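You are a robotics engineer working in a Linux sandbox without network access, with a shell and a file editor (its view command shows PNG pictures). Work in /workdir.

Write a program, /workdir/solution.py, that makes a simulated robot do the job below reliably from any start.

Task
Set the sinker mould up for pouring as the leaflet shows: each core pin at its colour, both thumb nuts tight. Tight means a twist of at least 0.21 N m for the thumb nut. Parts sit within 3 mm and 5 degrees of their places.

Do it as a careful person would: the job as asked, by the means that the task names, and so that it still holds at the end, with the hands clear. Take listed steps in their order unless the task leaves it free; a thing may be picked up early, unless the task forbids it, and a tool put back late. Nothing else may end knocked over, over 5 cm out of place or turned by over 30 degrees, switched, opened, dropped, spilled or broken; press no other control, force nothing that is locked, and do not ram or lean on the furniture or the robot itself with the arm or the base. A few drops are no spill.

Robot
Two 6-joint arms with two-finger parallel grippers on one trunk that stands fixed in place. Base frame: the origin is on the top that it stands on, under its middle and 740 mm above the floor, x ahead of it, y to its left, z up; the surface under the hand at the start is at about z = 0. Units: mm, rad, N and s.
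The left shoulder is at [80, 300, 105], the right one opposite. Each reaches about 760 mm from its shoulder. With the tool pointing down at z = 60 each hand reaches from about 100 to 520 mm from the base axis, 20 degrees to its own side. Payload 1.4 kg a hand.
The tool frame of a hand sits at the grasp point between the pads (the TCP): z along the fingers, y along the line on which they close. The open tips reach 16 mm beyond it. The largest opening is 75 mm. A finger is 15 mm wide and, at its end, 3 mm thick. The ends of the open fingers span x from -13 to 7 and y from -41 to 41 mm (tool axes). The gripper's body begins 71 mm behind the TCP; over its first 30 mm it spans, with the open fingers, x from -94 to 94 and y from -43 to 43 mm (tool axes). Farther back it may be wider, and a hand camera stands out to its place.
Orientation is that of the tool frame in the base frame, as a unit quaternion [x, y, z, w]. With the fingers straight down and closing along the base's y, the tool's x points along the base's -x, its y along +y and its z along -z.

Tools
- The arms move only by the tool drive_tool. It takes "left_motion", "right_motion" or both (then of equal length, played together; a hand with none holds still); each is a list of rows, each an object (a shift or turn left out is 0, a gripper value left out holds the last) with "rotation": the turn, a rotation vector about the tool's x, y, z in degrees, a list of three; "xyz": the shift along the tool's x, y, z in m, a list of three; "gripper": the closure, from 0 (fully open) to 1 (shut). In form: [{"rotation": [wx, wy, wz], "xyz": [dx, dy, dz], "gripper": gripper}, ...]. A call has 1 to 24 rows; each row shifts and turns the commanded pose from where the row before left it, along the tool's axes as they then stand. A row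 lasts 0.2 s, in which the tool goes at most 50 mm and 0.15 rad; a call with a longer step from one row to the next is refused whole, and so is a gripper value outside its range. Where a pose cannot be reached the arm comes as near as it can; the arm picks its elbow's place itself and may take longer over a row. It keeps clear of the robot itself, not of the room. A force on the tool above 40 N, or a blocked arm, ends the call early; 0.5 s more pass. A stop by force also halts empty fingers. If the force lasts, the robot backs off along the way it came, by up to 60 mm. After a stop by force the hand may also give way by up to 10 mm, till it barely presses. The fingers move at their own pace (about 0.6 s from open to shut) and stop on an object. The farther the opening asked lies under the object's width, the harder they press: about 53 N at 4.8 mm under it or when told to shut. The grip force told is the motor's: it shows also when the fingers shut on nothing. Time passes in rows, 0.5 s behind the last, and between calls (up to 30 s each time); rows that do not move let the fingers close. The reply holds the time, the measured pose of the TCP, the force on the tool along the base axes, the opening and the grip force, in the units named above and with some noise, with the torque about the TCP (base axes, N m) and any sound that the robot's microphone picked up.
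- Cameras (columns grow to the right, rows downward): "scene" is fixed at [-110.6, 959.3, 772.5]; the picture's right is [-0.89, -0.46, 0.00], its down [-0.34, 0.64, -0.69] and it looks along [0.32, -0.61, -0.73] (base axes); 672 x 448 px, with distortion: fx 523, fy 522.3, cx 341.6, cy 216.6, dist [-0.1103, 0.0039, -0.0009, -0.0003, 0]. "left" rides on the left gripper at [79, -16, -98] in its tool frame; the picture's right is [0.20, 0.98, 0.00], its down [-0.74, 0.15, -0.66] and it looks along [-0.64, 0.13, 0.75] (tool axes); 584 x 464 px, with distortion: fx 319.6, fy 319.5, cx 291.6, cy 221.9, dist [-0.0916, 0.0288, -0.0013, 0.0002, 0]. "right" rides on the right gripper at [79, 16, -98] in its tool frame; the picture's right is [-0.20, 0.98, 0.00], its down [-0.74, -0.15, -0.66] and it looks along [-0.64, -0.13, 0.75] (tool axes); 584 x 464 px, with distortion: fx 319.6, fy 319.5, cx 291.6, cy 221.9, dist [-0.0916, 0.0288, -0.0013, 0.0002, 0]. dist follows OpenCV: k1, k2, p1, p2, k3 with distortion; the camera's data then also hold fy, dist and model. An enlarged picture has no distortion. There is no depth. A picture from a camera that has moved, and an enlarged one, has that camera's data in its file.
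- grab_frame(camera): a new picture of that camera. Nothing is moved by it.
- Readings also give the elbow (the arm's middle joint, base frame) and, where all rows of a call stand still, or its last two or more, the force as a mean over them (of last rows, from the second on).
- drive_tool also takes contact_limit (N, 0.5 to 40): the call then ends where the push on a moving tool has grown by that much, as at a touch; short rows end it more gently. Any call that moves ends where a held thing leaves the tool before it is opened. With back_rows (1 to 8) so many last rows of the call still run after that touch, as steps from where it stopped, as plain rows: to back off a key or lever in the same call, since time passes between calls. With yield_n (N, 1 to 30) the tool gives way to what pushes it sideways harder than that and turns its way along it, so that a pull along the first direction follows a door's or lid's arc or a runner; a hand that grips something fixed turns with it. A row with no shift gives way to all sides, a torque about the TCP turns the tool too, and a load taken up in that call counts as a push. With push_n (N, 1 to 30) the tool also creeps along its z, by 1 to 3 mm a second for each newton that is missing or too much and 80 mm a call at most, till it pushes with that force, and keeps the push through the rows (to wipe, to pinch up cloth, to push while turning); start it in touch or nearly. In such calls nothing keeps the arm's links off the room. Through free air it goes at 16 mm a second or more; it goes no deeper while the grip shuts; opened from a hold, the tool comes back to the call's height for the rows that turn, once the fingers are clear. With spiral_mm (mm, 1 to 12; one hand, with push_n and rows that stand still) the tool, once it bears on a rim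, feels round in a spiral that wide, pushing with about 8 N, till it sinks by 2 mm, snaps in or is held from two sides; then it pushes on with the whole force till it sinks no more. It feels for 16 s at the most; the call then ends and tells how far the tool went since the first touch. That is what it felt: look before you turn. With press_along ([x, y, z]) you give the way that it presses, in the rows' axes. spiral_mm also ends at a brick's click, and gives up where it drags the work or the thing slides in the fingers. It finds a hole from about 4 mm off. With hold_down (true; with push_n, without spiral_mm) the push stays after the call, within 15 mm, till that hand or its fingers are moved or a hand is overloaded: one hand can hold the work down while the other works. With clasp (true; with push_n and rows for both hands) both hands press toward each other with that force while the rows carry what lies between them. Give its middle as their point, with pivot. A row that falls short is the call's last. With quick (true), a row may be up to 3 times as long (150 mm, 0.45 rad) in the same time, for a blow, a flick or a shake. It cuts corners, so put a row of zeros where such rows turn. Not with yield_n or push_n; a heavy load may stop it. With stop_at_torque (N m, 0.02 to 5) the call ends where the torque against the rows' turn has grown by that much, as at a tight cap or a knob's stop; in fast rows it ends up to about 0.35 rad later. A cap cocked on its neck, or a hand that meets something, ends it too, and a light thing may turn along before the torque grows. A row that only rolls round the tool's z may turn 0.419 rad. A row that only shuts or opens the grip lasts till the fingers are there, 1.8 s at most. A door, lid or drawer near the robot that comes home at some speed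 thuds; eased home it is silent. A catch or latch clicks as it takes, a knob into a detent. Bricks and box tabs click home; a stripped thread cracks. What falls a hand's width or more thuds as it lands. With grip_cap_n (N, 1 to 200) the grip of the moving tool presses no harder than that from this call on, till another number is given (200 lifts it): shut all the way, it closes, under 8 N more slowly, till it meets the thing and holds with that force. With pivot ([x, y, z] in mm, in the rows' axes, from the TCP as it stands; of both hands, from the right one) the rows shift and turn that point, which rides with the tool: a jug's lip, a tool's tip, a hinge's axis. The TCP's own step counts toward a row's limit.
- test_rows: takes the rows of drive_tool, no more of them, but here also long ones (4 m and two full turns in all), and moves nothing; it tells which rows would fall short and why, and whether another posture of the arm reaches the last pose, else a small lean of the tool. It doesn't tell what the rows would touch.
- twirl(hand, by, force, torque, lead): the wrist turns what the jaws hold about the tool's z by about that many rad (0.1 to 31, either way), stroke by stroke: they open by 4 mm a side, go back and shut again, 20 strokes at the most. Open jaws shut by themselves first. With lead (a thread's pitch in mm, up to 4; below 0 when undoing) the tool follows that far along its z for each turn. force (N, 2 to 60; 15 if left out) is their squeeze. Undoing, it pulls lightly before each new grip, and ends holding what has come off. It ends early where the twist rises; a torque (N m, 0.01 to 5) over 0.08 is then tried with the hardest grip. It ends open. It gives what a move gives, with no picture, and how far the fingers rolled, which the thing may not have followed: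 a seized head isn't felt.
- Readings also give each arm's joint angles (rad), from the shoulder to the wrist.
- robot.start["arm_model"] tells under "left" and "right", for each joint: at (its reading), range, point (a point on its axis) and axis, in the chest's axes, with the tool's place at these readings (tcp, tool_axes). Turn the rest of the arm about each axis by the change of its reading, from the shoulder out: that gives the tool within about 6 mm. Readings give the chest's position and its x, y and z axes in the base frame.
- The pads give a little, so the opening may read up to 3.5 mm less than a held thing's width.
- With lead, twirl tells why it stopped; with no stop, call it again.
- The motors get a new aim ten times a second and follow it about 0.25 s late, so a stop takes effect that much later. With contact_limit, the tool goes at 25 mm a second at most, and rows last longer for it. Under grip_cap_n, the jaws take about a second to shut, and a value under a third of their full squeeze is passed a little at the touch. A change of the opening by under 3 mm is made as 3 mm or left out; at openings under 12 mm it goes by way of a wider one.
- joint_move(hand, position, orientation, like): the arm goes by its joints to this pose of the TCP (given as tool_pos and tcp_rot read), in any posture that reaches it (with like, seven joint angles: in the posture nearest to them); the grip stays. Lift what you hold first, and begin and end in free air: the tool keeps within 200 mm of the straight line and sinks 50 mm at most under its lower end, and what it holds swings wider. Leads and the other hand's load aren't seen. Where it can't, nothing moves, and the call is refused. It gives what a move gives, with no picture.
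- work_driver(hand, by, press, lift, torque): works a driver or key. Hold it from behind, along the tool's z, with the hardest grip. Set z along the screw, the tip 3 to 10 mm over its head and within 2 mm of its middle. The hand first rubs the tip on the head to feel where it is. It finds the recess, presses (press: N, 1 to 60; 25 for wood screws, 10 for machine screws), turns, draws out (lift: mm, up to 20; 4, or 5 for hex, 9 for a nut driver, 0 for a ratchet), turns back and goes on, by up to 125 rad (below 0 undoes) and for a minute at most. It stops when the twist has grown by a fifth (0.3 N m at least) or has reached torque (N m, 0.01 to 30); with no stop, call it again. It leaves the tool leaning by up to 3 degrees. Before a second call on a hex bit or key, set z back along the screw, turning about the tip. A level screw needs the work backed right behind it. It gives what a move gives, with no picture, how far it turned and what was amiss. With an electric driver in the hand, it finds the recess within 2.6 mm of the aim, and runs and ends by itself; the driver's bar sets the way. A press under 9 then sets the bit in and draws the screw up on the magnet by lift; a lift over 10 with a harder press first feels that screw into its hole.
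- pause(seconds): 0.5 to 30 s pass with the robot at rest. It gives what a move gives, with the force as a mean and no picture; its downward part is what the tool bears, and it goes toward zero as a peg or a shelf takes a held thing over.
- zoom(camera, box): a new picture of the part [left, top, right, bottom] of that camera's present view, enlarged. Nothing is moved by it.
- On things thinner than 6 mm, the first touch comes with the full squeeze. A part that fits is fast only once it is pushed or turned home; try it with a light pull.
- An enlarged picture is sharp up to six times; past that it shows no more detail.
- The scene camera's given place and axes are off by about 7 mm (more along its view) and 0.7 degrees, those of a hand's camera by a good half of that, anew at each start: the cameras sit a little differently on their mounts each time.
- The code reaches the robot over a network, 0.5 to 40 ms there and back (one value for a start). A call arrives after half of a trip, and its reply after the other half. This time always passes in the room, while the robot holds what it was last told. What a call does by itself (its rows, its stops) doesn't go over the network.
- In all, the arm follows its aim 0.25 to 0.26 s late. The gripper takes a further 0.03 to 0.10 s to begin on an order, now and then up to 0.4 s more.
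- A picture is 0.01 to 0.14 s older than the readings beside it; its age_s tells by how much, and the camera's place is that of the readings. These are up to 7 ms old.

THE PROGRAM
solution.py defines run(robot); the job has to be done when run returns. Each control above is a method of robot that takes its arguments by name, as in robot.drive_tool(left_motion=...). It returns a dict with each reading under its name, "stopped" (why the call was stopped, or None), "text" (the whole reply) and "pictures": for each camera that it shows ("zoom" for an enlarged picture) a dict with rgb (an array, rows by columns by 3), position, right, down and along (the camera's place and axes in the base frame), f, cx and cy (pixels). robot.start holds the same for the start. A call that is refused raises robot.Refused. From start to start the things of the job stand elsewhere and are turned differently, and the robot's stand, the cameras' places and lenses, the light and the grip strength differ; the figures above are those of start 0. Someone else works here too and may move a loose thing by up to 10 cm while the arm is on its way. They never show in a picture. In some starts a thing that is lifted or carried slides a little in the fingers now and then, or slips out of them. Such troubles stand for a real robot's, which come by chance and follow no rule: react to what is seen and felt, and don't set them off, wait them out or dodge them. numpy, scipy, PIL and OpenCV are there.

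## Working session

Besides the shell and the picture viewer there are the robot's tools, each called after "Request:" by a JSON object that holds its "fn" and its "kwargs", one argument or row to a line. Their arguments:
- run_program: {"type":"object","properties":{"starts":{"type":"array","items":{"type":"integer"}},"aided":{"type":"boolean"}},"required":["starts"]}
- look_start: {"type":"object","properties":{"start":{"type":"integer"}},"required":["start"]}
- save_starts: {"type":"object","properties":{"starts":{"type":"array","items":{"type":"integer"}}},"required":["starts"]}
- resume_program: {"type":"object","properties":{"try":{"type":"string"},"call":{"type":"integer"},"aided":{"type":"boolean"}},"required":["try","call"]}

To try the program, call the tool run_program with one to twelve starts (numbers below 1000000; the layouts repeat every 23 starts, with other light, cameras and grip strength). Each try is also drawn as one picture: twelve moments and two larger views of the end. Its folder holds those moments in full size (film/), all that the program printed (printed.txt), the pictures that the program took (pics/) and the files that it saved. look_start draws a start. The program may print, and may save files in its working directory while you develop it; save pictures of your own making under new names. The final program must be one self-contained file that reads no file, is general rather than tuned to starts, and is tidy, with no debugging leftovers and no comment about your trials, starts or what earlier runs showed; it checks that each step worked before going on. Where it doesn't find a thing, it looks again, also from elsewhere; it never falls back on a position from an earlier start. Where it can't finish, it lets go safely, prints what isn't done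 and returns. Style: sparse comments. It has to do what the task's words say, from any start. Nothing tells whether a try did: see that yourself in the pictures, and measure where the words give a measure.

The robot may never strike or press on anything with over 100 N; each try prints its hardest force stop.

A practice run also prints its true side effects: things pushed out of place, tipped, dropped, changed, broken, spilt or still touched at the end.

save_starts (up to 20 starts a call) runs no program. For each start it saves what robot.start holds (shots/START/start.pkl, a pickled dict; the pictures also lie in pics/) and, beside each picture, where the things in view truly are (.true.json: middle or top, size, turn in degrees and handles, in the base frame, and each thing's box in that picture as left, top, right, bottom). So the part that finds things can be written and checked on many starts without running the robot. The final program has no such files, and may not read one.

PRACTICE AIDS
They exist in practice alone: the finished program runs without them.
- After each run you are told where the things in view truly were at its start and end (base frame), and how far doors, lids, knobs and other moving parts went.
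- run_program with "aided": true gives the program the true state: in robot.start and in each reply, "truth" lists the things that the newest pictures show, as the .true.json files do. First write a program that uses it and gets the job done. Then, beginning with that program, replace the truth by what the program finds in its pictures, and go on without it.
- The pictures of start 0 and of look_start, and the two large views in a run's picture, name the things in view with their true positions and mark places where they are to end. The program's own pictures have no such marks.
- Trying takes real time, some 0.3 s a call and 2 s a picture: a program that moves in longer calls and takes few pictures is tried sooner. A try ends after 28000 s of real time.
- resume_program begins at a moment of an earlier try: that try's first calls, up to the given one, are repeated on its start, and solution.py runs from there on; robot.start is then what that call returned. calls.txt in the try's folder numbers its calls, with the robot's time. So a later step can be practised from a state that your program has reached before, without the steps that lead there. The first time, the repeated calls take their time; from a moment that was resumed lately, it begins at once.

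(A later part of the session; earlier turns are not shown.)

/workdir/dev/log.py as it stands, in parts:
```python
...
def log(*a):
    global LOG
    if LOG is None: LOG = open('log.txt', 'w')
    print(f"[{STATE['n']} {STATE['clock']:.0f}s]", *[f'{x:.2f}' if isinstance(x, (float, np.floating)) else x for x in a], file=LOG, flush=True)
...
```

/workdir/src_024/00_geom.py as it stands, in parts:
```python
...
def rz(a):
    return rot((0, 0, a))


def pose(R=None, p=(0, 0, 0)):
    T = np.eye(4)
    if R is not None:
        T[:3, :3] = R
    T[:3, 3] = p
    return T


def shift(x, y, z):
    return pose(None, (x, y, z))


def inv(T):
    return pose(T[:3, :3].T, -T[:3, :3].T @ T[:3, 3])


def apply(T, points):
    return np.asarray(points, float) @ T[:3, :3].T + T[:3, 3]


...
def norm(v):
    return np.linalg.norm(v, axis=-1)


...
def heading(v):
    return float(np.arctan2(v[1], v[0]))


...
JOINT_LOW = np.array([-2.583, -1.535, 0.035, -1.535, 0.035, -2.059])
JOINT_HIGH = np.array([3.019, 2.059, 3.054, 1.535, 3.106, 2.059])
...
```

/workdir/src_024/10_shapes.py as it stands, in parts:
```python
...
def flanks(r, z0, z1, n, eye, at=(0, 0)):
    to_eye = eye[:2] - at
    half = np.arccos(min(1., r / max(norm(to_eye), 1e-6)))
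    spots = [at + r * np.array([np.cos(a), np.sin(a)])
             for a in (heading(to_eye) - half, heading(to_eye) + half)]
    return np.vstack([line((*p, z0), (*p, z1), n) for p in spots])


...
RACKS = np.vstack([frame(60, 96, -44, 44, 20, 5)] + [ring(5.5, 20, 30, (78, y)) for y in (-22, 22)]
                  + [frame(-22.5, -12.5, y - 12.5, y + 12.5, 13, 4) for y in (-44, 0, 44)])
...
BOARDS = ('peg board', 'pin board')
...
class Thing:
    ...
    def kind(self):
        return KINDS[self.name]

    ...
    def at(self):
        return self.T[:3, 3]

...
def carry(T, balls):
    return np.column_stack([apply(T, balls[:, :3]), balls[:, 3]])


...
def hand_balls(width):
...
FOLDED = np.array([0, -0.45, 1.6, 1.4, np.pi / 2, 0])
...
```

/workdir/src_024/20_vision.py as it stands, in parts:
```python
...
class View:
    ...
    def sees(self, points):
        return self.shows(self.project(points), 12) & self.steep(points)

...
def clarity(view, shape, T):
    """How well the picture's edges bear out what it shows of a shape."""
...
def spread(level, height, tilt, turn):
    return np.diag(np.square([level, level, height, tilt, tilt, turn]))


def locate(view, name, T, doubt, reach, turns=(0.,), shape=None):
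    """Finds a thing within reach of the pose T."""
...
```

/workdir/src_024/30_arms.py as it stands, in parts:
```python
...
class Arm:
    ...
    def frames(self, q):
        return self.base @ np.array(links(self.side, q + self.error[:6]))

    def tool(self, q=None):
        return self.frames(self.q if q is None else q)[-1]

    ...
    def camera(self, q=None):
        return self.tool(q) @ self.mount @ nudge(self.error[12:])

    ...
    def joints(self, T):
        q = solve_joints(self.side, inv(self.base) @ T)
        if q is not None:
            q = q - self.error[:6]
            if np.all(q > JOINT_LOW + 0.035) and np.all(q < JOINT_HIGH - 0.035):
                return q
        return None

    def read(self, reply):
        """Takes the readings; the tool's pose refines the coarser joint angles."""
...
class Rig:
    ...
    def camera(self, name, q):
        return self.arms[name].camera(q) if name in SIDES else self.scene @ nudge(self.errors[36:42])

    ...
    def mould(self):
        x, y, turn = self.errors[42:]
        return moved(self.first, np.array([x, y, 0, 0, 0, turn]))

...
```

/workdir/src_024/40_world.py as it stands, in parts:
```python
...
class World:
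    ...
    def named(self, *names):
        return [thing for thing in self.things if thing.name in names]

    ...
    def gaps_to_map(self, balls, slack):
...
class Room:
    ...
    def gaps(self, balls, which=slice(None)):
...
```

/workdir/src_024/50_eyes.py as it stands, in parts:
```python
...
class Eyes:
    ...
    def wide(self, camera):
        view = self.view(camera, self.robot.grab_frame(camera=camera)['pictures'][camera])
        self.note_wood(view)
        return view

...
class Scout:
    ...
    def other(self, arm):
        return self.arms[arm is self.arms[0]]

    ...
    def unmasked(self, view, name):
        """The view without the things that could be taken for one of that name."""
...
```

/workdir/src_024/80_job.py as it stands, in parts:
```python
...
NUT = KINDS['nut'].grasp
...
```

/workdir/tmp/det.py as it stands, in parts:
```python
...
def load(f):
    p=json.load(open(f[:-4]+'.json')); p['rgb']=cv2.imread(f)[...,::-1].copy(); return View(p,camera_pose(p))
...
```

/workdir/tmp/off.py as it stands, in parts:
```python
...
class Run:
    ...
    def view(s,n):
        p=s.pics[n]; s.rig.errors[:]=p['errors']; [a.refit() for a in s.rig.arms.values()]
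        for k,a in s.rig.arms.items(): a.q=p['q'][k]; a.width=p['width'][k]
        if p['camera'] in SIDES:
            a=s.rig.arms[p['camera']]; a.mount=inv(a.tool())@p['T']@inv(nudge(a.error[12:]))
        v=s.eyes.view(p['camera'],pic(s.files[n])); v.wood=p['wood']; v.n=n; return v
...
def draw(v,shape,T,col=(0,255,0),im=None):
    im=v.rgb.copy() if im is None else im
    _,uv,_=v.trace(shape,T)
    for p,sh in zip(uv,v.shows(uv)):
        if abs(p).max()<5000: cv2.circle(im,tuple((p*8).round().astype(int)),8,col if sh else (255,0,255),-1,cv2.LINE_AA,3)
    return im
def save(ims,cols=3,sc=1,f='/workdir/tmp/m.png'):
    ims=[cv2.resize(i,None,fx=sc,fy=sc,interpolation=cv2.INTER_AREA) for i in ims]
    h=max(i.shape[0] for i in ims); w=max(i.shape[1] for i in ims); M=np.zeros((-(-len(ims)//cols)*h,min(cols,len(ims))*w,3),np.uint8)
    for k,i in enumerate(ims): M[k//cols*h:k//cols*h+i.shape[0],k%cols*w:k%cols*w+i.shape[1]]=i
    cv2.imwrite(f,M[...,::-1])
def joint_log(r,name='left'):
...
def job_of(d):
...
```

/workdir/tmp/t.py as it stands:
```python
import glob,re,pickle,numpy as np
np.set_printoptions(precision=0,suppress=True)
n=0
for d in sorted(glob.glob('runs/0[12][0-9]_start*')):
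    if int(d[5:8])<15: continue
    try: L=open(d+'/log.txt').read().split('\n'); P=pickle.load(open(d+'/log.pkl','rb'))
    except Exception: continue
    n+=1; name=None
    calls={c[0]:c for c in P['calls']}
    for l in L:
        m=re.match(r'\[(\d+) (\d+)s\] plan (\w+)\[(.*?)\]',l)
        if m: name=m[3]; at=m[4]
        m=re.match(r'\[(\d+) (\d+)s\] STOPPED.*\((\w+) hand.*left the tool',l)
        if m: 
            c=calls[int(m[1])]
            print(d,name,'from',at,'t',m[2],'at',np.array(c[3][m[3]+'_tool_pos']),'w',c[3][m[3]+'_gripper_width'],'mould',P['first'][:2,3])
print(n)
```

```bash
cd /workdir && sed -i 's/n+=1; name=None/n+=1; name=at=None/' tmp/t.py && python tmp/t.py; sed -n '78,215p' src/10_shapes.py
```

```text
runs/015_start17 None from None t 709 at [236. 128. 111.] w 0.0 mould [272. 261.]
runs/017_start17 nut from 164.2 149.    7.5 t 1024 at [274. 310.  69.] w 0.0 mould [272. 261.]
runs/017_start17 nut from 276.7 332.4  59.6 t 1175 at [274. 337. 102.] w 11.8 mould [272. 261.]
runs/018_start10 nut from  424.9 -172.     7.5 t 1529 at [340. -73.  71.] w 0.0 mould [343.  16.]
runs/021_start13 nut from 391.3 159.5   7.5 t 1445 at [296. 435.  72.] w 0.0 mould [280. 357.]
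runs/021_start14 nut from  351.9 -146.9    7.5 t 1625 at [329.  61.  71.] w 0.0 mould [329.   9.]
runs/021_start2 nut from 266.5 154.1   7.5 t 1895 at [298. 424.  71.] w 0.0 mould [283. 341.]
runs/021_start3 nut from 410.3 -89.6   7.5 t 2451 at [339.  61.  75.] w 0.0 mould [349.  19.]
runs/021_start6 nut from 183.1 243.3   7.5 t 1515 at [242. 321.  71.] w 0.0 mould [230. 417.]
runs/021_start7 nut from 129.7 210.4   7.5 t 1650 at [294. 430.  72.] w 0.0 mould [277. 363.]
runs/021_start9 nut from 170.2  28.    7.5 t 1863 at [292.  71.  75.] w 0.0 mould [277. 155.]
runs/023_start23 nut from 274.7 193.7   7.5 t 888 at [269. 446.  77.] w 0.0 mould [292. 378.]
runs/023_start24 nut from 277.8 105.3   7.5 t 674 at [269. 347.  79.] w 0.0 mould [292. 267.]
runs/023_start25 nut from 223.6 210.2   7.5 t 745 at [257. 446.  82.] w 0.0 mould [282. 344.]
runs/023_start30 nut from 359.3 213.9   7.5 t 852 at [288. 451.  80.] w 0.0 mould [294. 372.]
runs/024_start49 red from 264.5  49.2  14.7 t 402 at [177.  59.  26.] w 0.0 mould [331.   6.]
runs/024_start50 top from 389.2 261.3   8.  t 430 at [302. 330. 124.] w 0.0 mould [277. 364.]
runs/024_start50 yellow from 140.  610.    6.5 t 1602 at [144. 649.  67.] w 0.0 mould [277. 364.]
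runs/024_start55 yellow from 200.  460.    6.5 t 1215 at [183. 468.  67.] w 0.0 mould [282. 155.]
runs/024_start57 nut from 268.1 166.6   7.5 t 573 at [272. 173.  65.] w 0.0 mould [279. 362.]
68
PLATE = frame(-99.8, 99.8, -74.8, 34.9, 7.1, 5)
MARKS = np.vstack([frame(x - 9.05, x + 9.05, -73.45, -65.35, 8.35, 2.6) for x in GROOVES])
BOLTS = np.vstack([ring(5.25, 12.8, 10, (x, -60)) for x in (-88, 88)])
RAIL = frame(-49.8, 49.8, -55.9, -40.3, 18.7, 7)
BLOCK = np.vstack([frame(-86, 86, -27.05, 27.05, PARTING, 4)]
                  + [ring(5.15, PARTING, 16, at) for at in HOLES])
TOP_RIM = frame(-86, 86, -27, 27, 8, 4)
TOP_HOLES = np.vstack([ring(5.5, 8, 20, at) for at in HOLES] + [ring(4.8, 8, 20, at) for at in STUDS])
TOP_FACE = np.vstack([TOP_RIM, TOP_HOLES] + [ring(7., 8, 14, (x, 0)) for x in GROOVES])
PIN_BOARD = frame(-109.7, 109.7, -56.7, 56.7, 7.5, 6)
RACKS = np.vstack([frame(60, 96, -44, 44, 20, 5)] + [ring(5.5, 20, 30, (78, y)) for y in (-22, 22)]
                  + [frame(-22.5, -12.5, y - 12.5, y + 12.5, 13, 4) for y in (-44, 0, 44)])
PEG_BOARD = frame(-112.2, 112.2, -39.7, 39.7, 9.5, 5)


def stud_edges(at, z_low, eye):
    crown = ring(3.9, STUD_TOP - 1, 20, at)
    return np.vstack([flanks(3.9, z_low, STUD_TOP - 2, 10, eye, at), crown[~faces_eye(crown, eye)]])


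def open_mould(eye):
    E = [slab(PLATE, 1.1, eye), MARKS, BOLTS, RAIL, BLOCK] + [stud_edges(s, 28, eye) for s in STUDS]
    return not_behind(np.vstack(E), eye, [((-86, -27, 8), (86, 27, 26)),
                                          ((-49, -55, 8), (49, -41, 18.5))])


def shut_mould(eye):
    E = [slab(PLATE, 1.1, eye), MARKS, BOLTS, TOP_FACE + (0, 0, 34, 0, 0, 0)]
    E += [stud_edges(s, 44, eye) for s in STUDS]
    return not_behind(np.vstack(E), eye, [((-86, -27, 8), (86, 27, 42))]
                      + [((x - 7, -63, 19), (x + 7, -27, 33)) for x in GROOVES])


dowel_head = turned([(5, 0), (5, 12.7), (3.8, 14)], (1, 2))


def pin_board(eye):
    return np.vstack([slab(PIN_BOARD, 0.5, eye), RACKS])


def peg_board(eye):
    """The board of the float kit beside the mould, with its stem, belly and antenna."""
    return np.vstack([slab(PEG_BOARD, 0.5, eye), flanks(2.5, 45, 160, 18, eye, (-82, 0)),
                      ring(22.7, 58, 24, (-2, 0)), flanks(5, 12, 55, 8, eye, (78, 0))])


def solid(x0, x1, y0, y1, z0, z1, corner=0.):
    """An upright box with rounded corners: centre, half sizes, corner radius."""
    low, high = np.array([x0, y0, z0], float), np.array([x1, y1, z1], float)
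    return np.r_[(low + high) / 2, (high - low) / 2, corner]


def post(r, z0, z1, at=(0, 0)):
    return solid(at[0] - r, at[0] + r, at[1] - r, at[1] + r, z0, z1, r)


@dataclass(frozen=True)
class Grasp:
    width: float
    pinch: tuple         # the point of the tool at which the part is pinched
    along: float = 0.    # where that is on the part's z
    tilt: float = 0.
    turn: float = 0.
    play: float = 18.    # how much wider than the part the fingers come
    toll: float = 0.
    aside: bool = False  # whether it only serves to put the part down better

    @property
    def hold(self):
        """The part's pose in the tool frame."""
        return pose(DOWN @ ry(self.tilt) @ rz(self.turn), self.pinch) @ shift(0, 0, -self.along)

    @property
    def opening(self):
        return min(self.width + self.play, OPEN)


@dataclass
class Kind:
    shape: object
    solids: list
    count: int = 1
    outline: np.ndarray = None  # edges of its top face
    skin: np.ndarray = None     # points that show its colour
    tint: str = None
    tell: object = None         # the shape of what tells it from its likes
    plain: float = 0.45         # the least score of a sighting that counts
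    sure: float = 0.6           # the least score of one that ends the search
    rest: float = 0.            # height of its origin over what it rests on
    grasp: Grasp = None
    weight: float = 0.
    catches: tuple = ()         # the heights over its place at which it may catch


KINDS = {
    'mould': Kind(open_mould,
                  [solid(-100, 100, -75, 35, 0, 8), solid(-86, 86, -27, 27, 0, PARTING),
                   solid(-50, 50, -56, -40, 0, 19.5)] + [post(4, 0, STUD_TOP, at) for at in STUDS]
                  + [post(6, 0, 13, (x, -60)) for x in (-88, 88)],
                  outline=np.vstack([PLATE, MARKS]), skin=RAIL[:, :3], tint='grey'),
    'pin board': Kind(pin_board,
                      [solid(-110, 110, -57, 57, 0, 8), solid(60, 96, -44, 44, 0, 20)]
                      + [solid(-23, -12, y - 13, y + 13, 0, 13) for y in (-44, 0, 44)],
                      outline=PIN_BOARD, skin=frame(-90, 90, -40, 40, 8, 15)[:, :3], tint='dark wood',
                      plain=0.6),
    'peg board': Kind(peg_board,
                      [solid(-113, 113, -40, 40, 0, 10), solid(-100, -64, -18, 18, 0, 34),
                       post(12, 0, 165, (-82, 0)), post(26, 0, 60, (-2, 0)), post(10, 0, 68, (78, 0))],
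                      outline=PEG_BOARD, skin=frame(-100, 100, -30, 30, 10, 15)[:, :3], tint='dark wood',
                      plain=0.6),
    'stand': Kind(None, [post(51, 0, 45)]),
    'foot': Kind(None, [solid(-36, 36, -100, 100, 0, 4), post(36, 0, 140)]),
    'top': Kind(lambda eye: TOP_FACE, [solid(-86, 86, -27, 27, -8, 8)], outline=TOP_FACE,
                skin=frame(-80, 80, -22, 22, 8, 15)[:, :3], tint='grey', tell=lambda eye: TOP_HOLES,
                plain=0.55, rest=8, grasp=Grasp(54, (0, 0, TIP + 1)), weight=3.8, catches=(43, 26, 15)),
    'dowel': Kind(turned([(3.8, -14), (5, -12.7), (5, 12.7), (3.8, 14)], (0, 1, 2, 3), n=24),
                  [post(5, -14, 14)], 2, ring(4.6, 13.5, 24), ring(2, 14, 6)[:, :3], 'grey',
                  rest=14, grasp=Grasp(10, (0, 0, TIP - 5), 9), catches=(13,)),
    'spacer': Kind(turned([(9.35, -5), (9.95, -4.3), (9.95, 4.3), (9.35, 5)], (1, 2), bore=4.46),
                   [post(10, -5, 5)], 2, np.vstack([ring(9.8, 5, 36), ring(4.46, 5, 20)]),
                   ring(7, 5, 12)[:, :3], 'grey', lambda eye: ring(4.46, 5, 24),
                   sure=0.72, rest=5, grasp=Grasp(20, (0, 0, TIP - 2.5)), catches=(27, 10)),
    'nut': Kind(turned([(9, -7.5), (9.01, -1.71), (15.15, -1.7), (15.15, 6.4), (14, 7.5)],
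                       (0, 2, 3), bore=4.3),
                [post(15.5, -7.5, 7.5)], 2, np.vstack([ring(15, 7.5, 40), ring(4.3, 7.5, 24)]),
                ring(9, 7.5, 12)[:, :3], 'yellow', lambda eye: ring(4.3, 7.5, 24),
                rest=7.5, grasp=Grasp(30.5, (0, 0, TIP - 6), 2.5), catches=(17,)),
}
KINDS.update({colour: Kind(
    turned([(5, -17), (7, -15), (7, 15), (5, 17), (shaft, 17.01), (shaft, 76)], (0, 1, 2, 3, 5), n=30),
    [post(6.5, -17, 17), post(1.8, 17, 77)], skin=np.vstack([ring(5, z, 8) for z in (-12, -4, 4, 12)])[:, :3],
    tint=colour, tell=partial(flanks, shaft, 22, 75, 25),
    rest=6.5, grasp=Grasp(13, (0, 0, TIP - 4), tilt=np.pi / 2), catches=(2,))
    for colour, shaft in zip(COLOURS, (1., 1.4, 1.8))})
LYING_DOWEL = replace(KINDS['dowel'], outline=frame(-13.5, 13.5, -4.5, 4.5, 0, 1), rest=5)
BOARDS = ('peg board', 'pin board')
ROUND = ('dowel', 'spacer', 'nut')
PARTS = ('dowel', *COLOURS, 'top', 'spacer', 'nut')
```

```bash
cd /workdir && cat > tmp/t.py <<'E'
exec(open('/workdir/tmp/off.py').read())
for d in sorted(glob.glob('/workdir/runs/02[34]_start*')):
    L=pickle.load(open(d+'/log.pkl','rb'))
    M=[T for n,T,s,p in L['things'] if n=='mould'][0]
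    print(d[-11:],M[:2,3].round(),[(n[:3],(inv(M)@T)[:2,3].round().tolist(),round(np.degrees(heading((inv(M)@T)[:,0]))),round(float(s),2)) for n,T,s,p in sorted(L['things'],key=lambda t:t[0]) if n in BOARDS])
r=Run('/workdir/runs/024_start55')
pb=[t for t in r.things if t.name=='peg board'][0]
ns=[n for n in sorted(r.pics) if n<45]
ims=[]
for n in ns:
    v=r.view(n)
    if len(v.dist) and v.dist.any() and len(ims)<6 and n>6: ims.append(draw(v,peg_board,pb.T)); print(n)
save(ims,3,0.8)
E
python tmp/t.py
```

```text
023_start23 [280. 362.] [('peg', [281.0, 35.0], 91, 0.83), ('pin', [-176.0, 36.0], 92, 0.79)]
023_start24 [280. 260.] [('peg', [302.0, 26.0], 90, 0.76), ('pin', [-188.0, 42.0], 88, 0.78)]
023_start25 [280. 358.] [('peg', [300.0, 21.0], -89, 0.8), ('pin', [-225.0, 28.0], 91, 0.78)]
023_start26 [330.  10.] [('peg', [303.0, 20.0], 89, 0.82), ('pin', [-184.0, 16.0], 90, 0.79)]
023_start28 [281. 360.] [('peg', [301.0, 23.0], 90, 0.91), ('pin', [-194.0, 42.0], 89, 0.81)]
023_start29 [231. 411.] [('peg', [294.0, 27.0], 90, 0.84), ('pin', [-185.0, 32.0], 86, 0.79)]
023_start30 [281. 363.] [('peg', [286.0, 38.0], 91, 0.88), ('pin', [-207.0, -68.0], 77, 0.77)]
023_start31 [331.  10.] [('peg', [301.0, 20.0], 90, 0.78), ('pin', [-190.0, 34.0], 89, 0.78)]
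023_start32 [280. 160.] [('peg', [303.0, 27.0], 90, 0.87), ('pin', [-186.0, 27.0], 90, 0.76)]
023_start33 [331.  11.] [('peg', [297.0, 24.0], 90, 0.81), ('pin', [-180.0, -23.0], 84, 0.76)]
023_start35 [231. 411.] [('peg', [296.0, 22.0], -88, 0.89), ('pin', [-189.0, -10.0], -90, 0.8)]
023_start43 [281. 362.] [('peg', [298.0, 21.0], 90, 0.81), ('pin', [-182.0, 29.0], 87, 0.79)]
024_start46 [281. 361.] [('peg', [303.0, 24.0], 90, 0.85), ('pin', [-181.0, 38.0], 93, 0.77)]
024_start47 [281. 261.] [('peg', [302.0, 22.0], 90, 0.78), ('pin', [-187.0, 43.0], 87, 0.8)]
024_start48 [280. 359.] [('peg', [300.0, 21.0], 90, 0.84), ('pin', [-225.0, 27.0], 91, 0.86)]
024_start49 [330.  11.] [('peg', [300.0, 23.0], 90, 0.86), ('pin', [-187.0, 25.0], 90, 0.78)]
024_start50 [281. 360.] [('peg', [297.0, 18.0], 90, 0.85), ('pin', [-184.0, 6.0], 90, 0.78)]
024_start51 [281. 361.] [('peg', [303.0, 25.0], 90, 0.84), ('pin', [-202.0, 44.0], 89, 0.76)]
024_start52 [231. 409.] [('peg', [301.0, 20.0], 90, 0.85), ('pin', [-183.0, 32.0], 86, 0.77)]
024_start53 [280. 362.] [('peg', [302.0, 24.0], 90, 0.8), ('pin', [-209.0, -69.0], 77, 0.73)]
024_start54 [331.  12.] [('peg', [301.0, 22.0], 90, 0.92), ('pin', [-186.0, 27.0], 90, 0.8)]
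024_start55 [282. 159.] [('peg', [-14.0, -35.0], 180, 0.8), ('pin', [-188.0, 28.0], 90, 0.8)]
024_start56 [330.  11.] [('peg', [299.0, 22.0], 90, 0.83), ('pin', [-179.0, -24.0], 84, 0.86)]
024_start57 [280. 361.] [('peg', [300.0, 22.0], 90, 0.94), ('pin', [-205.0, 29.0], 87, 0.81)]
7
9
12
18
24
28
```

View /workdir/tmp/m.png

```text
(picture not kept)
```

```bash
cd /workdir
cat > tmp/t.py <<'E'
exec(open('/workdir/tmp/off.py').read())
def kit(eye):
    return np.vstack([flanks(2.5, 45, 160, 18, eye, (-82, 0)), flanks(5, 12, 55, 8, eye, (78, 0))])
tells={'peg board':kit,'pin board':lambda eye:RACKS}
for d in ['023_start25','023_start35','024_start49','024_start46','024_start53','024_start56']:
    d='/workdir/runs/'+d
    r=Run(d); j=job_of(d); j.rig=r.rig; j.eyes=r.eyes
    out={b:[] for b in BOARDS}
    wides=[c[0] for c in r.L['calls'] if c[1]=='grab_frame' and c[0]<130]
    for n in wides:
        v=r.view(n)
        for b in j.world.named(*BOARDS):
            T=b.T
            if heading((inv(j.mould.T)@T)[:,0])<0: T=T@pose(rz(np.pi))
            if v.sees(apply(T,b.kind.outline[:,:3])).mean()>.3:
                u=j.unmasked(v,b.name)
                s=locate(u,b.name,T,spread(5,.1,.001,.03),12,np.arange(-.04,.05,.02))
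                out[b.name].append(f"{v.camera[0]}{s.score:.2f}:{clarity(u,tells[b.name],s.T):.2f}/{clarity(u,tells[b.name],s.T@pose(rz(np.pi))):.2f}".replace('0.','.'))
    print(d[-11:]); [print('  ',k[:3],*o) for k,o in out.items()]
E
python tmp/t.py
```

```text
023_start25
   peg s.78:.77/.35 s.78:.78/.35 l.80:.91/.18 l.51:.58/.14 s.81:.96/.44 l.61:.69/.30
   pin s.68:.79/.28 s.70:.79/.25 l.32:.35/.16 l.49:.60/.11 l.65:.77/.19 l.58:.75/.16 l.52:.47/.16 l.57:.59/.16 l.68:.81/.25 l.69:.79/.13 s.70:.79/.28 l.55:.68/.12
023_start35
   peg s.76:.83/.28 s.88:.86/.33 l.48:.84/.29 l.76:.81/.43
   pin s.31:.17/.40 s.44:.51/.17 l.34:.25/.19 l.29:.24/.55 l.25:.15/.20 l.47:.46/.16 l.37:.26/.38 l.27:.36/.15 l.45:.46/.17 s.44:.50/.16
024_start49
   peg l.74:.87/.31 l.68:.80/.22 l.69:.75/.27 l.81:.89/.26
   pin s.75:.78/.17 s.75:.77/.18 l.55:.71/.18 l.64:.75/.20 l.32:.30/.16 l.71:.86/.12 l.57:.77/.15 s.75:.77/.17
024_start46
   peg s.74:.80/.19 s.84:.84/.33 l.76:.97/.15 l.83:.89/.30 l.85:.94/.15 l.76:.86/.32 s.80:.85/.28
   pin s.65:.80/.16 s.72:.81/.15 l.42:.67/.18 l.61:.70/.22 l.68:.83/.19 l.45:.70/.26 l.64:.81/.25 l.68:.80/.15 s.72:.79/.14 l.65:.71/.13
024_start53
   peg s.79:.87/.52 s.79:.88/.52 l.82:.87/.33 s.85:.96/.36 l.65:.82/.22
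   pin s.70:.80/.23 s.71:.80/.26 l.33:.33/.20 l.60:.74/.23 l.61:.79/.45 l.61:.78/.28 s.72:.81/.27 l.74:.81/.12 l.69:.76/.17 l.69:.77/.27
024_start56
   peg l.45:.66/.27 l.75:.84/.10 l.81:.90/.21
   pin s.60:.77/.19 s.75:.80/.18 l.34:.58/.12 l.56:.76/.19 l.50:.36/.18 l.61:.73/.22 l.72:.77/.13 l.67:.80/.17 s.75:.79/.17 l.69:.84/.18
```

```bash
cd /workdir && grep -nE "=====|DONE|TROUBLE|blocked|plan|wring|LOSE" runs/024_start49/log.txt | cut -c1-190 | tail -32
```

```text
245:[422 567s] plan spacer[448.2  11.3   5. ] z[0.01 0.   1.  ] s0.93 [-72.  -6.  47.] left 1.50 slack 0 grasp [ 0.  0. 18.  0.] z [-0.01 -0.   -1.  ] q [0.53 0.88 0.99 1.3  1.55 1.86] stop 
263:[461 622s] DONE
264:[461 622s] ===== ['spacer']
265:[461 622s] plan spacer[488.   67.6   5. ] z[0.01 0.   1.  ] s0.93 [72. -6. 47.] left 2.98 slack 0 grasp [ 0.  0. 18.  0.] z [-0.01 -0.   -1.  ] q [0.4  0.88 1.   1.29 1.55 1.98] stop Non
292:[515 700s] DONE
293:[515 700s] ===== ['nut', 'nut']
294:[515 700s] plan nut[ 405.  -213.7    7.5] z[ 0.   -0.01  1.  ] s0.82 [-72.   -6.   59.5] right 9.68 slack 0 grasp [ 2.5  0.  18.   0. ] z [-0.    0.01 -1.  ] q [ 0.32  0.5   1.62  1.02  
318:[553 756s] plan nut[410.5 -91.3   7.5] z[ 0.   -0.01  1.  ] s0.81 [72.  -6.  59.5] right 0.24 slack 0 grasp [ 2.5  0.  18.   0. ] z [-0.    0.01 -1.  ] q [0.48 0.7  1.29 1.11 1.53 0.49] 
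386:[754 1092s] wring 0.47
389:[758 1094s] DONE
390:[758 1094s] ===== ['nut']
391:[758 1094s] plan nut[ 405.  -213.7    7.5] z[ 0.   -0.01  1.  ] s0.82 [-72.   -6.   59.5] right 1.43 slack 0 grasp [ 2.5  0.  18.   0. ] z [-0.    0.01 -1.  ] q [ 0.3   0.5   1.62  0.99 
535:[1170 1623s] STOPPED drive_tool stopped in row 3 (right hand): the arm was blocked; the commanded pose is now the measured one
536:[1170 1623s] TROUBLE in wring stopped in row 3 (right hand): the arm was blocked; the commanded pose is now the measured one
537:[1170 1623s] TROUBLE in wring stopped in row 3 (right hand): the arm was blocked; the commanded pose is now the measured one
538:[1170 1623s] TROUBLE in tighten stopped in row 3 (right hand): the arm was blocked; the commanded pose is now the measured one
559:[1216 1679s] STOPPED drive_tool stopped in row 3 (right hand): the arm was blocked; the commanded pose is now the measured one
560:[1216 1679s] TROUBLE in wring stopped in row 3 (right hand): the arm was blocked; the commanded pose is now the measured one
561:[1216 1679s] TROUBLE in wring stopped in row 3 (right hand): the arm was blocked; the commanded pose is now the measured one
562:[1216 1679s] TROUBLE in tighten stopped in row 3 (right hand): the arm was blocked; the commanded pose is now the measured one
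587:[1268 1744s] STOPPED drive_tool stopped in row 3 (right hand): the arm was blocked; the commanded pose is now the measured one
588:[1268 1744s] TROUBLE in wring stopped in row 3 (right hand): the arm was blocked; the commanded pose is now the measured one
589:[1268 1744s] TROUBLE in wring stopped in row 3 (right hand): the arm was blocked; the commanded pose is now the measured one
590:[1268 1744s] TROUBLE in tighten stopped in row 3 (right hand): the arm was blocked; the commanded pose is now the measured one
610:[1313 1796s] STOPPED drive_tool stopped in row 3 (right hand): the arm was blocked; the commanded pose is now the measured one
611:[1313 1796s] TROUBLE in wring stopped in row 3 (right hand): the arm was blocked; the commanded pose is now the measured one
612:[1313 1796s] TROUBLE in wring stopped in row 3 (right hand): the arm was blocked; the commanded pose is now the measured one
613:[1313 1796s] TROUBLE in tighten stopped in row 3 (right hand): the arm was blocked; the commanded pose is now the measured one
628:[1341 1829s] STOPPED drive_tool stopped in row 3 (right hand): the arm was blocked; the commanded pose is now the measured one
629:[1341 1829s] TROUBLE in wring stopped in row 3 (right hand): the arm was blocked; the commanded pose is now the measured one
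630:[1341 1829s] TROUBLE in wring stopped in row 3 (right hand): the arm was blocked; the commanded pose is now the measured one
631:[1341 1829s] TROUBLE in tighten stopped in row 3 (right hand): the arm was blocked; the commanded pose is now the measured one
```

```bash
cd /workdir && sed -n '391,560p' runs/024_start49/log.txt | grep -v see_mould | cut -c1-150 | awk 'NR<22 || NR>72' | head -75; cat > tmp/t.py <<'E'
exec(open('/workdir/tmp/off.py').read())
j=job_of('/workdir/runs/024_start49')
print([ (t.name,t.at.round().tolist()) for t in j.world.things])
print(JOINT_LOW,JOINT_HIGH)
for slot in j.steps['thumb nuts']:
  T=shift(*apply(j.mould.T,slot.at))
  for arm in j.arms:
    o=j.other(arm); keep=o.q; o.q=np.r_[-1,FOLDED[1:]]
    room=j.room(arm,[t for t in j.world.named('nut','spacer') if norm(t.at-T[:3,3])<40],1)
    out=[]
    for spin in np.arange(0,-6.3,-0.24):
        q=arm.joints(T@pose(rz(spin))@inv(NUT.hold))
        if q is not None:
            fr=arm.frames(q); hand=carry(fr[-1],hand_balls(48)); g=room.gaps(hand).min(1)
            out.append(f"{q[5]:.1f}:{room.at(q,48):.0f}/{g.min():.0f}/{j.world.gaps_to_map(hand,1).min():.0f}")
    print(T[:2,3],arm.name,*out); o.q=keep
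E
python tmp/t.py
```

```text
[758 1094s] plan nut[ 405.  -213.7    7.5] z[ 0.   -0.01  1.  ] s0.82 [-72.   -6.   59.5] right 1.43 slack 0 grasp [ 2.5  0.  18.   0. ] z [-0.    0.0
[760 1097s] go right [ 405. -214.   63.] [ 0.3   0.46  1.5   1.14  1.53 -0.49] err [-0.4 -0.3 -1.1]
[761 1097s] examine right nut[ 405.  -213.7    7.5] z[ 0.   -0.01  1.  ] s0.82 -> nut[ 410.1 -213.5    7.5] z[-0.01 -0.    1.  ] s0.67
[764 1101s]   glide z 36.52 miss [-0.14  0.21  0.37] ()  F [-0.5, -0.4, 0.1]
[765 1101s] examine right nut[ 410.1 -213.5    7.5] z[-0.01 -0.    1.  ] s0.82 -> nut[ 409.8 -212.4    7.5] z[-0.01 -0.01  1.  ] s0.68
[767 1106s]   glide z 19.52 miss [-0.77  0.34 -0.29] (0.1,)  F [0.8, -0.3, -0.6]
[770 1109s] load 0.66 w 28.80 [ 0.03  0.77 11.12] [0.008, 0.0, -1.0]
[776 1120s] go right [323.  83. 114.] [ 1.07  0.72  0.87  1.48  1.54 -1.81] err [ 0.1  0.6 -2.4]
[779 1121s] load 0.66 w 28.80 [ 0.68  0.77 10.43] [-0.007, 0.01, -1.0]
[782 1125s]   glide z 91.17 miss [-0.04 -1.08 -2.49] ()  F [-1.5, -2.2, -1.0]
[784 1128s]   glide z 91.17 miss [-0.39  0.64 -0.28] ()  F [1.1, 2.4, 0.1]
[786 1132s]   glide z 91.17 miss [-0.14 -0.33  1.06] ()  F [-3.2, -7.0, -4.2]
[789 1136s]   glide z 91.04 miss [-0.51  0.27 -2.8 ] ()  F [-2.0, -3.0, -1.7]
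[791 1139s]   glide z 91.04 miss [ 0.11 -1.04  1.01] ()  F [-1.0, -2.4, -2.0]
[793 1143s]   glide z 91.04 miss [-0.    1.12  1.75] ()  F [-1.0, -1.7, -1.4]
[796 1146s]   glide z 91.26 miss [-0.71 -0.29 -1.02] ()  F [-4.7, -6.3, -2.5]
[798 1150s]   glide z 91.26 miss [ 0.22 -0.12 -0.22] ()  F [0.7, 1.0, -0.4]
[800 1154s]   glide z 82.76 miss [-0.29  0.46  0.37] (0.08,)  F [1.3, 0.8, 0.1]
[811 1170s] placed nut 0.78 [-0.05  0.3   7.19 -0.08 -0.25  0.  ]
[814 1172s] go right [324.  83. 108.] [0.88 0.74 0.86 1.49 1.54 1.84] err [-0.1 -0.8  1.4]
[816 1172s] placed nut 0.77 [-0.13  0.28  7.36  0.04 -0.04 -0.  ]
[1054 1479s] stroke True 7 q6 1.13 1.84 1.84 off [-0.63  0.02 -4.58]
[1056 1479s] placed nut 0.80 [-0.24  0.19  3.66 -0.12  0.11 -0.  ]
[1063 1491s] stroke True 7 q6 1.13 1.84 1.84 off [-1.07  0.38 -3.67]
[1065 1491s] placed nut 0.81 [-0.25  0.11  3.66  0.03  0.05  0.  ]
[1072 1502s] stroke True 7 q6 1.13 1.84 1.84 off [-1.82  1.13 -3.03]
[1074 1502s] placed nut 0.82 [-0.17  0.12  3.3  -0.2  -0.1   0.  ]
[1081 1512s] stroke True 7 q6 1.13 1.84 1.84 off [-2.13 -0.36 -5.66]
[1083 1512s] placed nut 0.80 [-0.04  0.24  3.02  0.04 -0.02  0.  ]
[1090 1524s] stroke True 7 q6 1.13 1.83 1.84 off [-2.   -0.11 -7.35]
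[1092 1524s] placed nut 0.79 [-0.09  0.23  3.02  0.    0.08  0.  ]
[1099 1536s] stroke True 7 q6 1.13 1.84 1.84 off [-1.71 -0.48 -4.42]
[1101 1536s] placed nut 0.82 [-0.29  0.12  3.14 -0.01  0.18  0.  ]
[1110 1550s] stroke True 7 q6 1.13 1.84 1.84 off [-1.96 -0.41 -5.49]
[1112 1550s] placed nut 0.81 [-0.06  0.17  2.7  -0.22 -0.01 -0.  ]
[1119 1562s] stroke True 7 q6 1.13 1.83 1.84 off [-0.61 -1.05 -4.99]
[1121 1562s] placed nut 0.82 [-0.24  0.07  2.74 -0.16 -0.04  0.  ]
[1128 1572s] stroke True 7 q6 1.13 1.83 1.84 off [-1.44 -1.37 -5.24]
[1130 1572s] placed nut 0.82 [-0.14  0.22  2.43 -0.01  0.01  0.  ]
[1137 1583s] stroke True 7 q6 1.13 1.83 1.84 off [-0.78 -0.12 -1.16]
[1139 1583s] placed nut 0.81 [-0.27  0.06  2.59 -0.05  0.1   0.  ]
[1146 1594s] stroke True 7 q6 1.13 1.83 1.84 off [-0.48 -0.29 -2.33]
[1148 1594s] placed nut 0.80 [-0.29  0.16  2.35 -0.05  0.05  0.  ]
[1155 1606s] stroke True 7 q6 1.13 1.83 1.84 off [-0.47 -0.12 -3.92]
[1157 1606s] placed nut 0.80 [-0.16  0.15  2.09 -0.21 -0.07 -0.  ]
[1161 1612s]   glide z 71.50 miss [-0.35 -0.06 -0.02] ()  F [-1.7, -3.2, -1.7]
[1165 1617s]   wr 0.08 165.54 [-1.2, -0.4, -0.3] 0.84
[1166 1618s]   wr 0.07 164.41 [-2.8, -2.0, 0.0] 1.22
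[1167 1620s]   wr 0.12 163.03 [0.9, 1.2, 1.6] 1.39
[1168 1621s]   wr -0.04 161.64 [-7.8, -8.6, -0.3] 1.51
[1169 1622s]   wr 0.03 161.30 [-6.6, -8.4, -0.1] 2.64
[1170 1623s] STOPPED drive_tool stopped in row 3 (right hand): the arm was blocked; the commanded pose is now the measured one
[1170 1623s] TROUBLE in wring stopped in row 3 (right hand): the arm was blocked; the commanded pose is now the measured one
[1170 1623s] TROUBLE in wring stopped in row 3 (right hand): the arm was blocked; the commanded pose is now the measured one
[1170 1623s] TROUBLE in tighten stopped in row 3 (right hand): the arm was blocked; the commanded pose is now the measured one
[1170 1623s] MISHAP free_hands
[1177 1632s] go right [307. -42. 111.] [0.48 0.45 1.51 1.29 1.   0.96] err [-1.8 -0.7 -0.5]
[1179 1632s] placed nut 0.80 [ 0.04  0.28  1.96  0.08 -0.14 -0.  ]
[1181 1634s] go right [323.  79. 109.] [0.88 0.82 0.72 1.49 1.53 1.12] err [-0.5 -0.5  2.2]
[1183 1634s] placed nut 0.81 [-0.21 -0.01  2.32 -0.1  -0.22  0.  ]
[1185 1639s]   glide z 71.50 miss [ 0.2  -0.5   0.26] ()  F [-2.1, -1.3, -0.6]
[1192 1650s] stroke True 7 q6 1.13 1.83 1.85 off [-0.62  0.57 -0.26]
[1194 1650s] placed nut 0.82 [-0.31  0.13  2.08 -0.08  0.03  0.  ]
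[1201 1661s] stroke True 7 q6 1.13 1.84 1.85 off [ 0.3  -0.53 -1.92]
[1203 1661s] placed nut 0.80 [-0.29  0.17  1.93 -0.03  0.11  0.  ]
[1207 1668s]   glide z 71.50 miss [-0.43  0.38 -0.84] ()  F [-1.0, -2.6, -0.3]
[1211 1673s]   wr 0.04 166.65 [-2.5, -2.4, 0.8] 1.27
[1212 1674s]   wr 0.12 164.45 [1.9, 2.6, -0.2] 0.66
[1213 1675s]   wr 0.07 163.75 [0.0, 0.1, 2.0] 1.46
[1214 1676s]   wr 0.08 163.16 [-4.1, -4.6, -0.3] 2.35
[1215 1677s]   wr 0.01 161.25 [-6.2, -8.1, 0.8] 2.11
[1216 1679s] STOPPED drive_tool stopped in row 3 (right hand): the arm was blocked; the commanded pose is now the measured one
[1216 1679s] TROUBLE in wring stopped in row 3 (right hand): the arm was blocked; the commanded pose is now the measured one
[('stand', [0.0, 0.0, 0.0]), ('foot', [56.0, 302.0, -2.0]), ('foot', [69.0, -299.0, -4.0]), ('mould', [330.0, 11.0, 0.0]), ('top', [328.0, 9.0, 34.0]), ('pin board', [355.0, 198.0, 0.0]), ('peg board', [353.0, -289.0, -0.0]), ('nut', [325.0, 84.0, 62.0]), ('dowel', [342.0, 63.0, 27.0]), ('nut', [324.0, -61.0, 60.0]), ('spacer', [322.0, -63.0, 47.0]), ('spacer', [322.0, 81.0, 47.0]), ('yellow', [283.0, 9.0, 26.0]), ('red', [284.0, 42.0, 26.0]), ('blue', [283.0, -24.0, 26.0]), ('dowel', [341.0, -45.0, 27.0])]
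[-2.58 -1.53  0.04 -1.53  0.04 -2.06] [3.02 2.06 3.05 1.53 3.11 2.06]
[324.45  82.71] left 0.6:14/14/154 0.4:14/14/147 0.2:14/14/144 -0.0:14/14/147 -0.2:14/14/155 -0.5:14/14/166 -0.7:14/14/182 -0.9:14/14/186 -1.1:14/14/186 -1.4:14/14/187 -1.6:14/14/177 -1.8:14/14/170 1.8:14/14/169 1.6:14/14/156 1.3:14/14/148 1.1:14/14/145 0.9:14/14/146 0.7:14/14/152
[324.45  82.71] right 1.1:14/14/147 1.4:14/14/144 1.6:14/14/147 1.8:14/14/155 -1.9:14/14/166 -1.6:14/14/169 -1.4:14/14/176 -1.1:14/14/187
[324.26 -61.29] left -1.1:14/14/188 -1.4:14/14/178 -1.6:14/14/170 -1.9:14/14/166 1.8:14/14/157 1.6:14/14/148 1.4:14/14/145 1.1:14/14/146
[324.26 -61.29] right 0.7:14/14/154 0.9:14/14/147 1.1:14/14/145 1.3:14/14/147 1.6:14/14/155 1.8:14/14/166 -1.8:14/14/169 -1.6:14/14/176 -1.3:14/14/187 -1.1:14/14/186 -0.9:14/14/186 -0.7:14/14/185 -0.4:14/14/169 -0.2:14/14/157 -0.0:14/14/148 0.2:14/14/145 0.4:14/14/146 0.6:14/14/152
```

```bash
cd /workdir && for s in 46 47 48 49 51 52 53 54 56 57; do echo -n "$s: "; grep ' stroke ' runs/024_start$s/log.txt | awk '{print $5}' | uniq -c | awk '{printf "%sx%s ",$1,$2}'; grep '] wring' runs/024_start$s/log.txt | awk '{printf "%s ",$4}'; echo; done; grep -E ' wr |wring|stroke|placed nut' runs/024_start47/log.txt | tail -32 | cut -c1-110
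```

```text
46: 10x34 9x35 0.45 0.45 
47: 20x34 0.45 0.45 
48: 10x34 9x35 0.46 0.45 
49: 10x33 43x7 0.47 
51: 10x34 10x35 0.46 0.45 
52: 10x34 9x36 0.45 0.46 
53: 19x35 0.46 0.46 
54: 10x34 67x6 0.46 0.03 0.06 0.36 0.45 
56: 12x34 56x6 2x7 4x6 4x7 0.06 0.05 0.45 
57: 20x34 0.48 0.46 
[856 1253s] placed nut 0.72 [ 0.29  0.55 -0.23 -0.26 -0.01 -0.  ]
[866 1273s] stroke False 34 q6 1.82 0.40 -1.80 off [ 1.39  0.04 -1.36]
[868 1273s] placed nut 0.67 [ 0.05  0.22  1.15 -0.23 -0.24  0.  ]
[876 1284s]   wr 0.12 175.36 [0.1, 0.4, 0.2] -1.37
[877 1285s]   wr 0.24 174.44 [-0.7, -1.2, 0.3] -2.02
[878 1286s]   wr 0.28 173.19 [-0.4, -1.8, -0.2] -2.34
[879 1288s]   wr 0.27 171.92 [0.5, -1.1, 0.4] -2.62
[880 1289s]   wr 0.31 170.75 [0.4, -0.8, 0.8] -3.04
[881 1290s]   wr 0.34 169.30 [1.8, -1.6, 1.2] -2.93
[882 1291s]   wr 0.35 168.43 [0.2, -2.1, -0.1] -3.09
[883 1292s]   wr 0.36 167.42 [0.2, -0.7, -0.3] -3.23
[884 1293s]   wr 0.37 166.32 [-1.1, -1.9, 0.6] -3.20
[885 1294s]   wr 0.34 165.50 [0.3, -0.3, 0.1] -3.37
[886 1296s]   wr 0.30 164.13 [0.2, -1.3, 0.4] -3.10
[887 1297s]   wr 0.34 162.14 [0.6, -1.1, -0.4] -2.78
[888 1298s]   wr 0.22 161.29 [-0.5, -1.2, -0.8] -3.11
[889 1299s]   wr 0.25 158.80 [0.3, -0.8, 0.0] -2.26
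[890 1300s]   wr 0.19 157.35 [0.2, -1.1, 0.5] -2.35
[891 1301s]   wr 0.15 155.11 [0.5, -1.6, 0.3] -1.76
[892 1302s]   wr 0.12 153.15 [1.1, 0.0, 1.4] -1.51
[893 1303s]   wr 0.11 151.72 [1.5, -2.6, 0.9] -1.65
[894 1304s]   wr 0.17 150.77 [0.8, -2.4, 0.5] -2.28
[895 1306s]   wr 0.21 149.53 [-0.2, -0.4, -0.2] -2.53
[896 1307s]   wr 0.28 148.51 [-0.2, -3.1, 0.1] -3.12
[897 1308s]   wr 0.37 147.52 [1.1, -2.2, -0.9] -3.70
[898 1309s]   wr 0.41 146.58 [0.1, -2.2, 0.0] -3.77
[899 1310s]   wr 0.41 145.93 [-2.2, -1.3, 0.1] -3.82
[900 1311s]   wr 0.47 145.31 [0.8, -2.1, 0.2] -3.94
[901 1312s]   wr 0.43 145.11 [-0.6, -2.0, -0.1] -4.03
[902 1314s]   wr 0.51 144.58 [-0.6, -2.3, -0.1] -4.04
[904 1316s] wring 0.45
[908 1318s] placed nut 0.72 [-0.66  0.54  0.77 -0.02  0.05  0.  ]
```

```bash
cd /workdir && cat > tmp/t.py <<'E'
exec(open('/workdir/tmp/off.py').read())
r=Run('/workdir/runs/024_start47'); a=r.rig.arms['left']
for n,aims,q,rep in joint_log(r):
    if 874<n<904 and n%3==0: print(n,np.degrees(aims[-1]-q),a.tool(q)[:3,3],a.tool(aims[-1])[:3,3],rep['left_wrist_force'],rep['left_ft_torque'],rep['left_gripper_width'])
r=Run('/workdir/runs/024_start49'); a=r.rig.arms['right']
for n,aims,q,rep in joint_log(r,'right'):
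    if 1163<n<1171: print(n,q,np.degrees(aims[-1]-q),rep['right_wrist_force'],rep['right_ft_torque'],rep['right_gripper_width'])
E
python tmp/t.py 2>&1 | tail -20
```

```text
876 [-0.01 -0.06  0.05 -0.01 -0.11 -1.37] [276.06 187.83  71.39] [275.89 188.67  71.48] [0.1, 0.4, 0.2] [-0.03, 0.0, 0.12] 29.5
879 [ 0.08 -0.04  0.05  0.13 -0.06 -2.62] [275.99 187.96  71.39] [275.36 189.81  71.48] [0.5, -1.1, 0.4] [0.17, -0.01, 0.27] 29.5
882 [ 0.24  0.09 -0.06  0.35  0.26 -3.09] [275.85 188.15  71.42] [275.1  190.72  71.47] [0.2, -2.1, -0.1] [0.37, -0.07, 0.35] 29.5
885 [ 0.13 -0.06  0.11  0.25  0.26 -3.37] [275.7 188.   71.5] [275.03 191.35  71.47] [0.3, -0.3, 0.1] [0.14, 0.0, 0.34] 29.5
888 [-0.08 -0.01  0.06  0.36  0.27 -3.11] [275.4  188.01  71.4 ] [275.1  192.07  71.47] [-0.5, -1.2, -0.8] [0.28, -0.02, 0.22] 29.5
891 [-0.08 -0.01  0.07  0.49  0.65 -1.76] [276.   188.59  71.31] [275.42 192.88  71.46] [0.5, -1.6, 0.3] [0.26, -0.06, 0.15] 29.2
894 [-0.11  0.    0.09  0.59  0.75 -2.28] [276.54 188.3   71.34] [275.98 193.52  71.45] [0.8, -2.4, 0.5] [0.26, -0.09, 0.17] 28.8
897 [-0.    0.13  0.02  0.67  0.92 -3.7 ] [276.61 187.86  71.54] [276.75 193.99  71.43] [1.1, -2.2, -0.9] [0.27, -0.07, 0.37] 28.8
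900 [-0.07  0.1   0.05  0.68  0.9  -3.94] [276.87 187.66  71.47] [277.22 194.15  71.42] [0.8, -2.1, 0.2] [0.11, -0.03, 0.47] 28.8
903 [ 0.04 -0.05  0.03  0.1   0.   -0.24] [277.04 187.45  71.37] [276.54 187.7   71.51] [0.4, 0.5, 0.0] [-0.06, 0.03, 0.09] 28.8
1164 [0.88 0.92 0.7  1.48 1.53 1.13] [ 0.02  0.14 -0.29  0.16  0.11  0.  ] [-0.5, -0.6, 0.0] [0.03, -0.02, 0.03] 29.2
1165 [0.88 0.92 0.7  1.49 1.54 1.14] [-0.09  0.19 -0.35  0.15 -0.03  0.84] [-1.2, -0.4, -0.3] [0.31, -0.14, 0.08] 29.2
1166 [0.88 0.92 0.7  1.49 1.54 1.15] [-0.18  0.22 -0.45  0.03 -0.04  1.22] [-2.8, -2.0, 0.0] [0.44, -0.23, 0.07] 29.2
1167 [0.88 0.91 0.7  1.49 1.53 1.18] [-0.25  0.29 -0.58 -0.1   0.07  1.39] [0.9, 1.2, 1.6] [0.16, -0.14, 0.12] 29.2
1168 [0.87 0.92 0.7  1.49 1.53 1.2 ] [-0.36  0.26 -0.59 -0.36  0.09  1.51] [-7.8, -8.6, -0.3] [0.87, -0.75, -0.04] 29.2
1169 [0.87 0.91 0.7  1.49 1.53 1.2 ] [-0.51  0.31 -0.68 -0.32  0.07  2.64] [-6.6, -8.4, -0.1] [0.84, -0.77, 0.03] 29.2
1170 [0.87 0.91 0.7  1.5  1.53 1.21] [-0.68  0.32 -0.65 -0.38  0.25  4.02] [0.9, 1.1, 1.2] [0.03, -0.06, 0.06] 29.2
```

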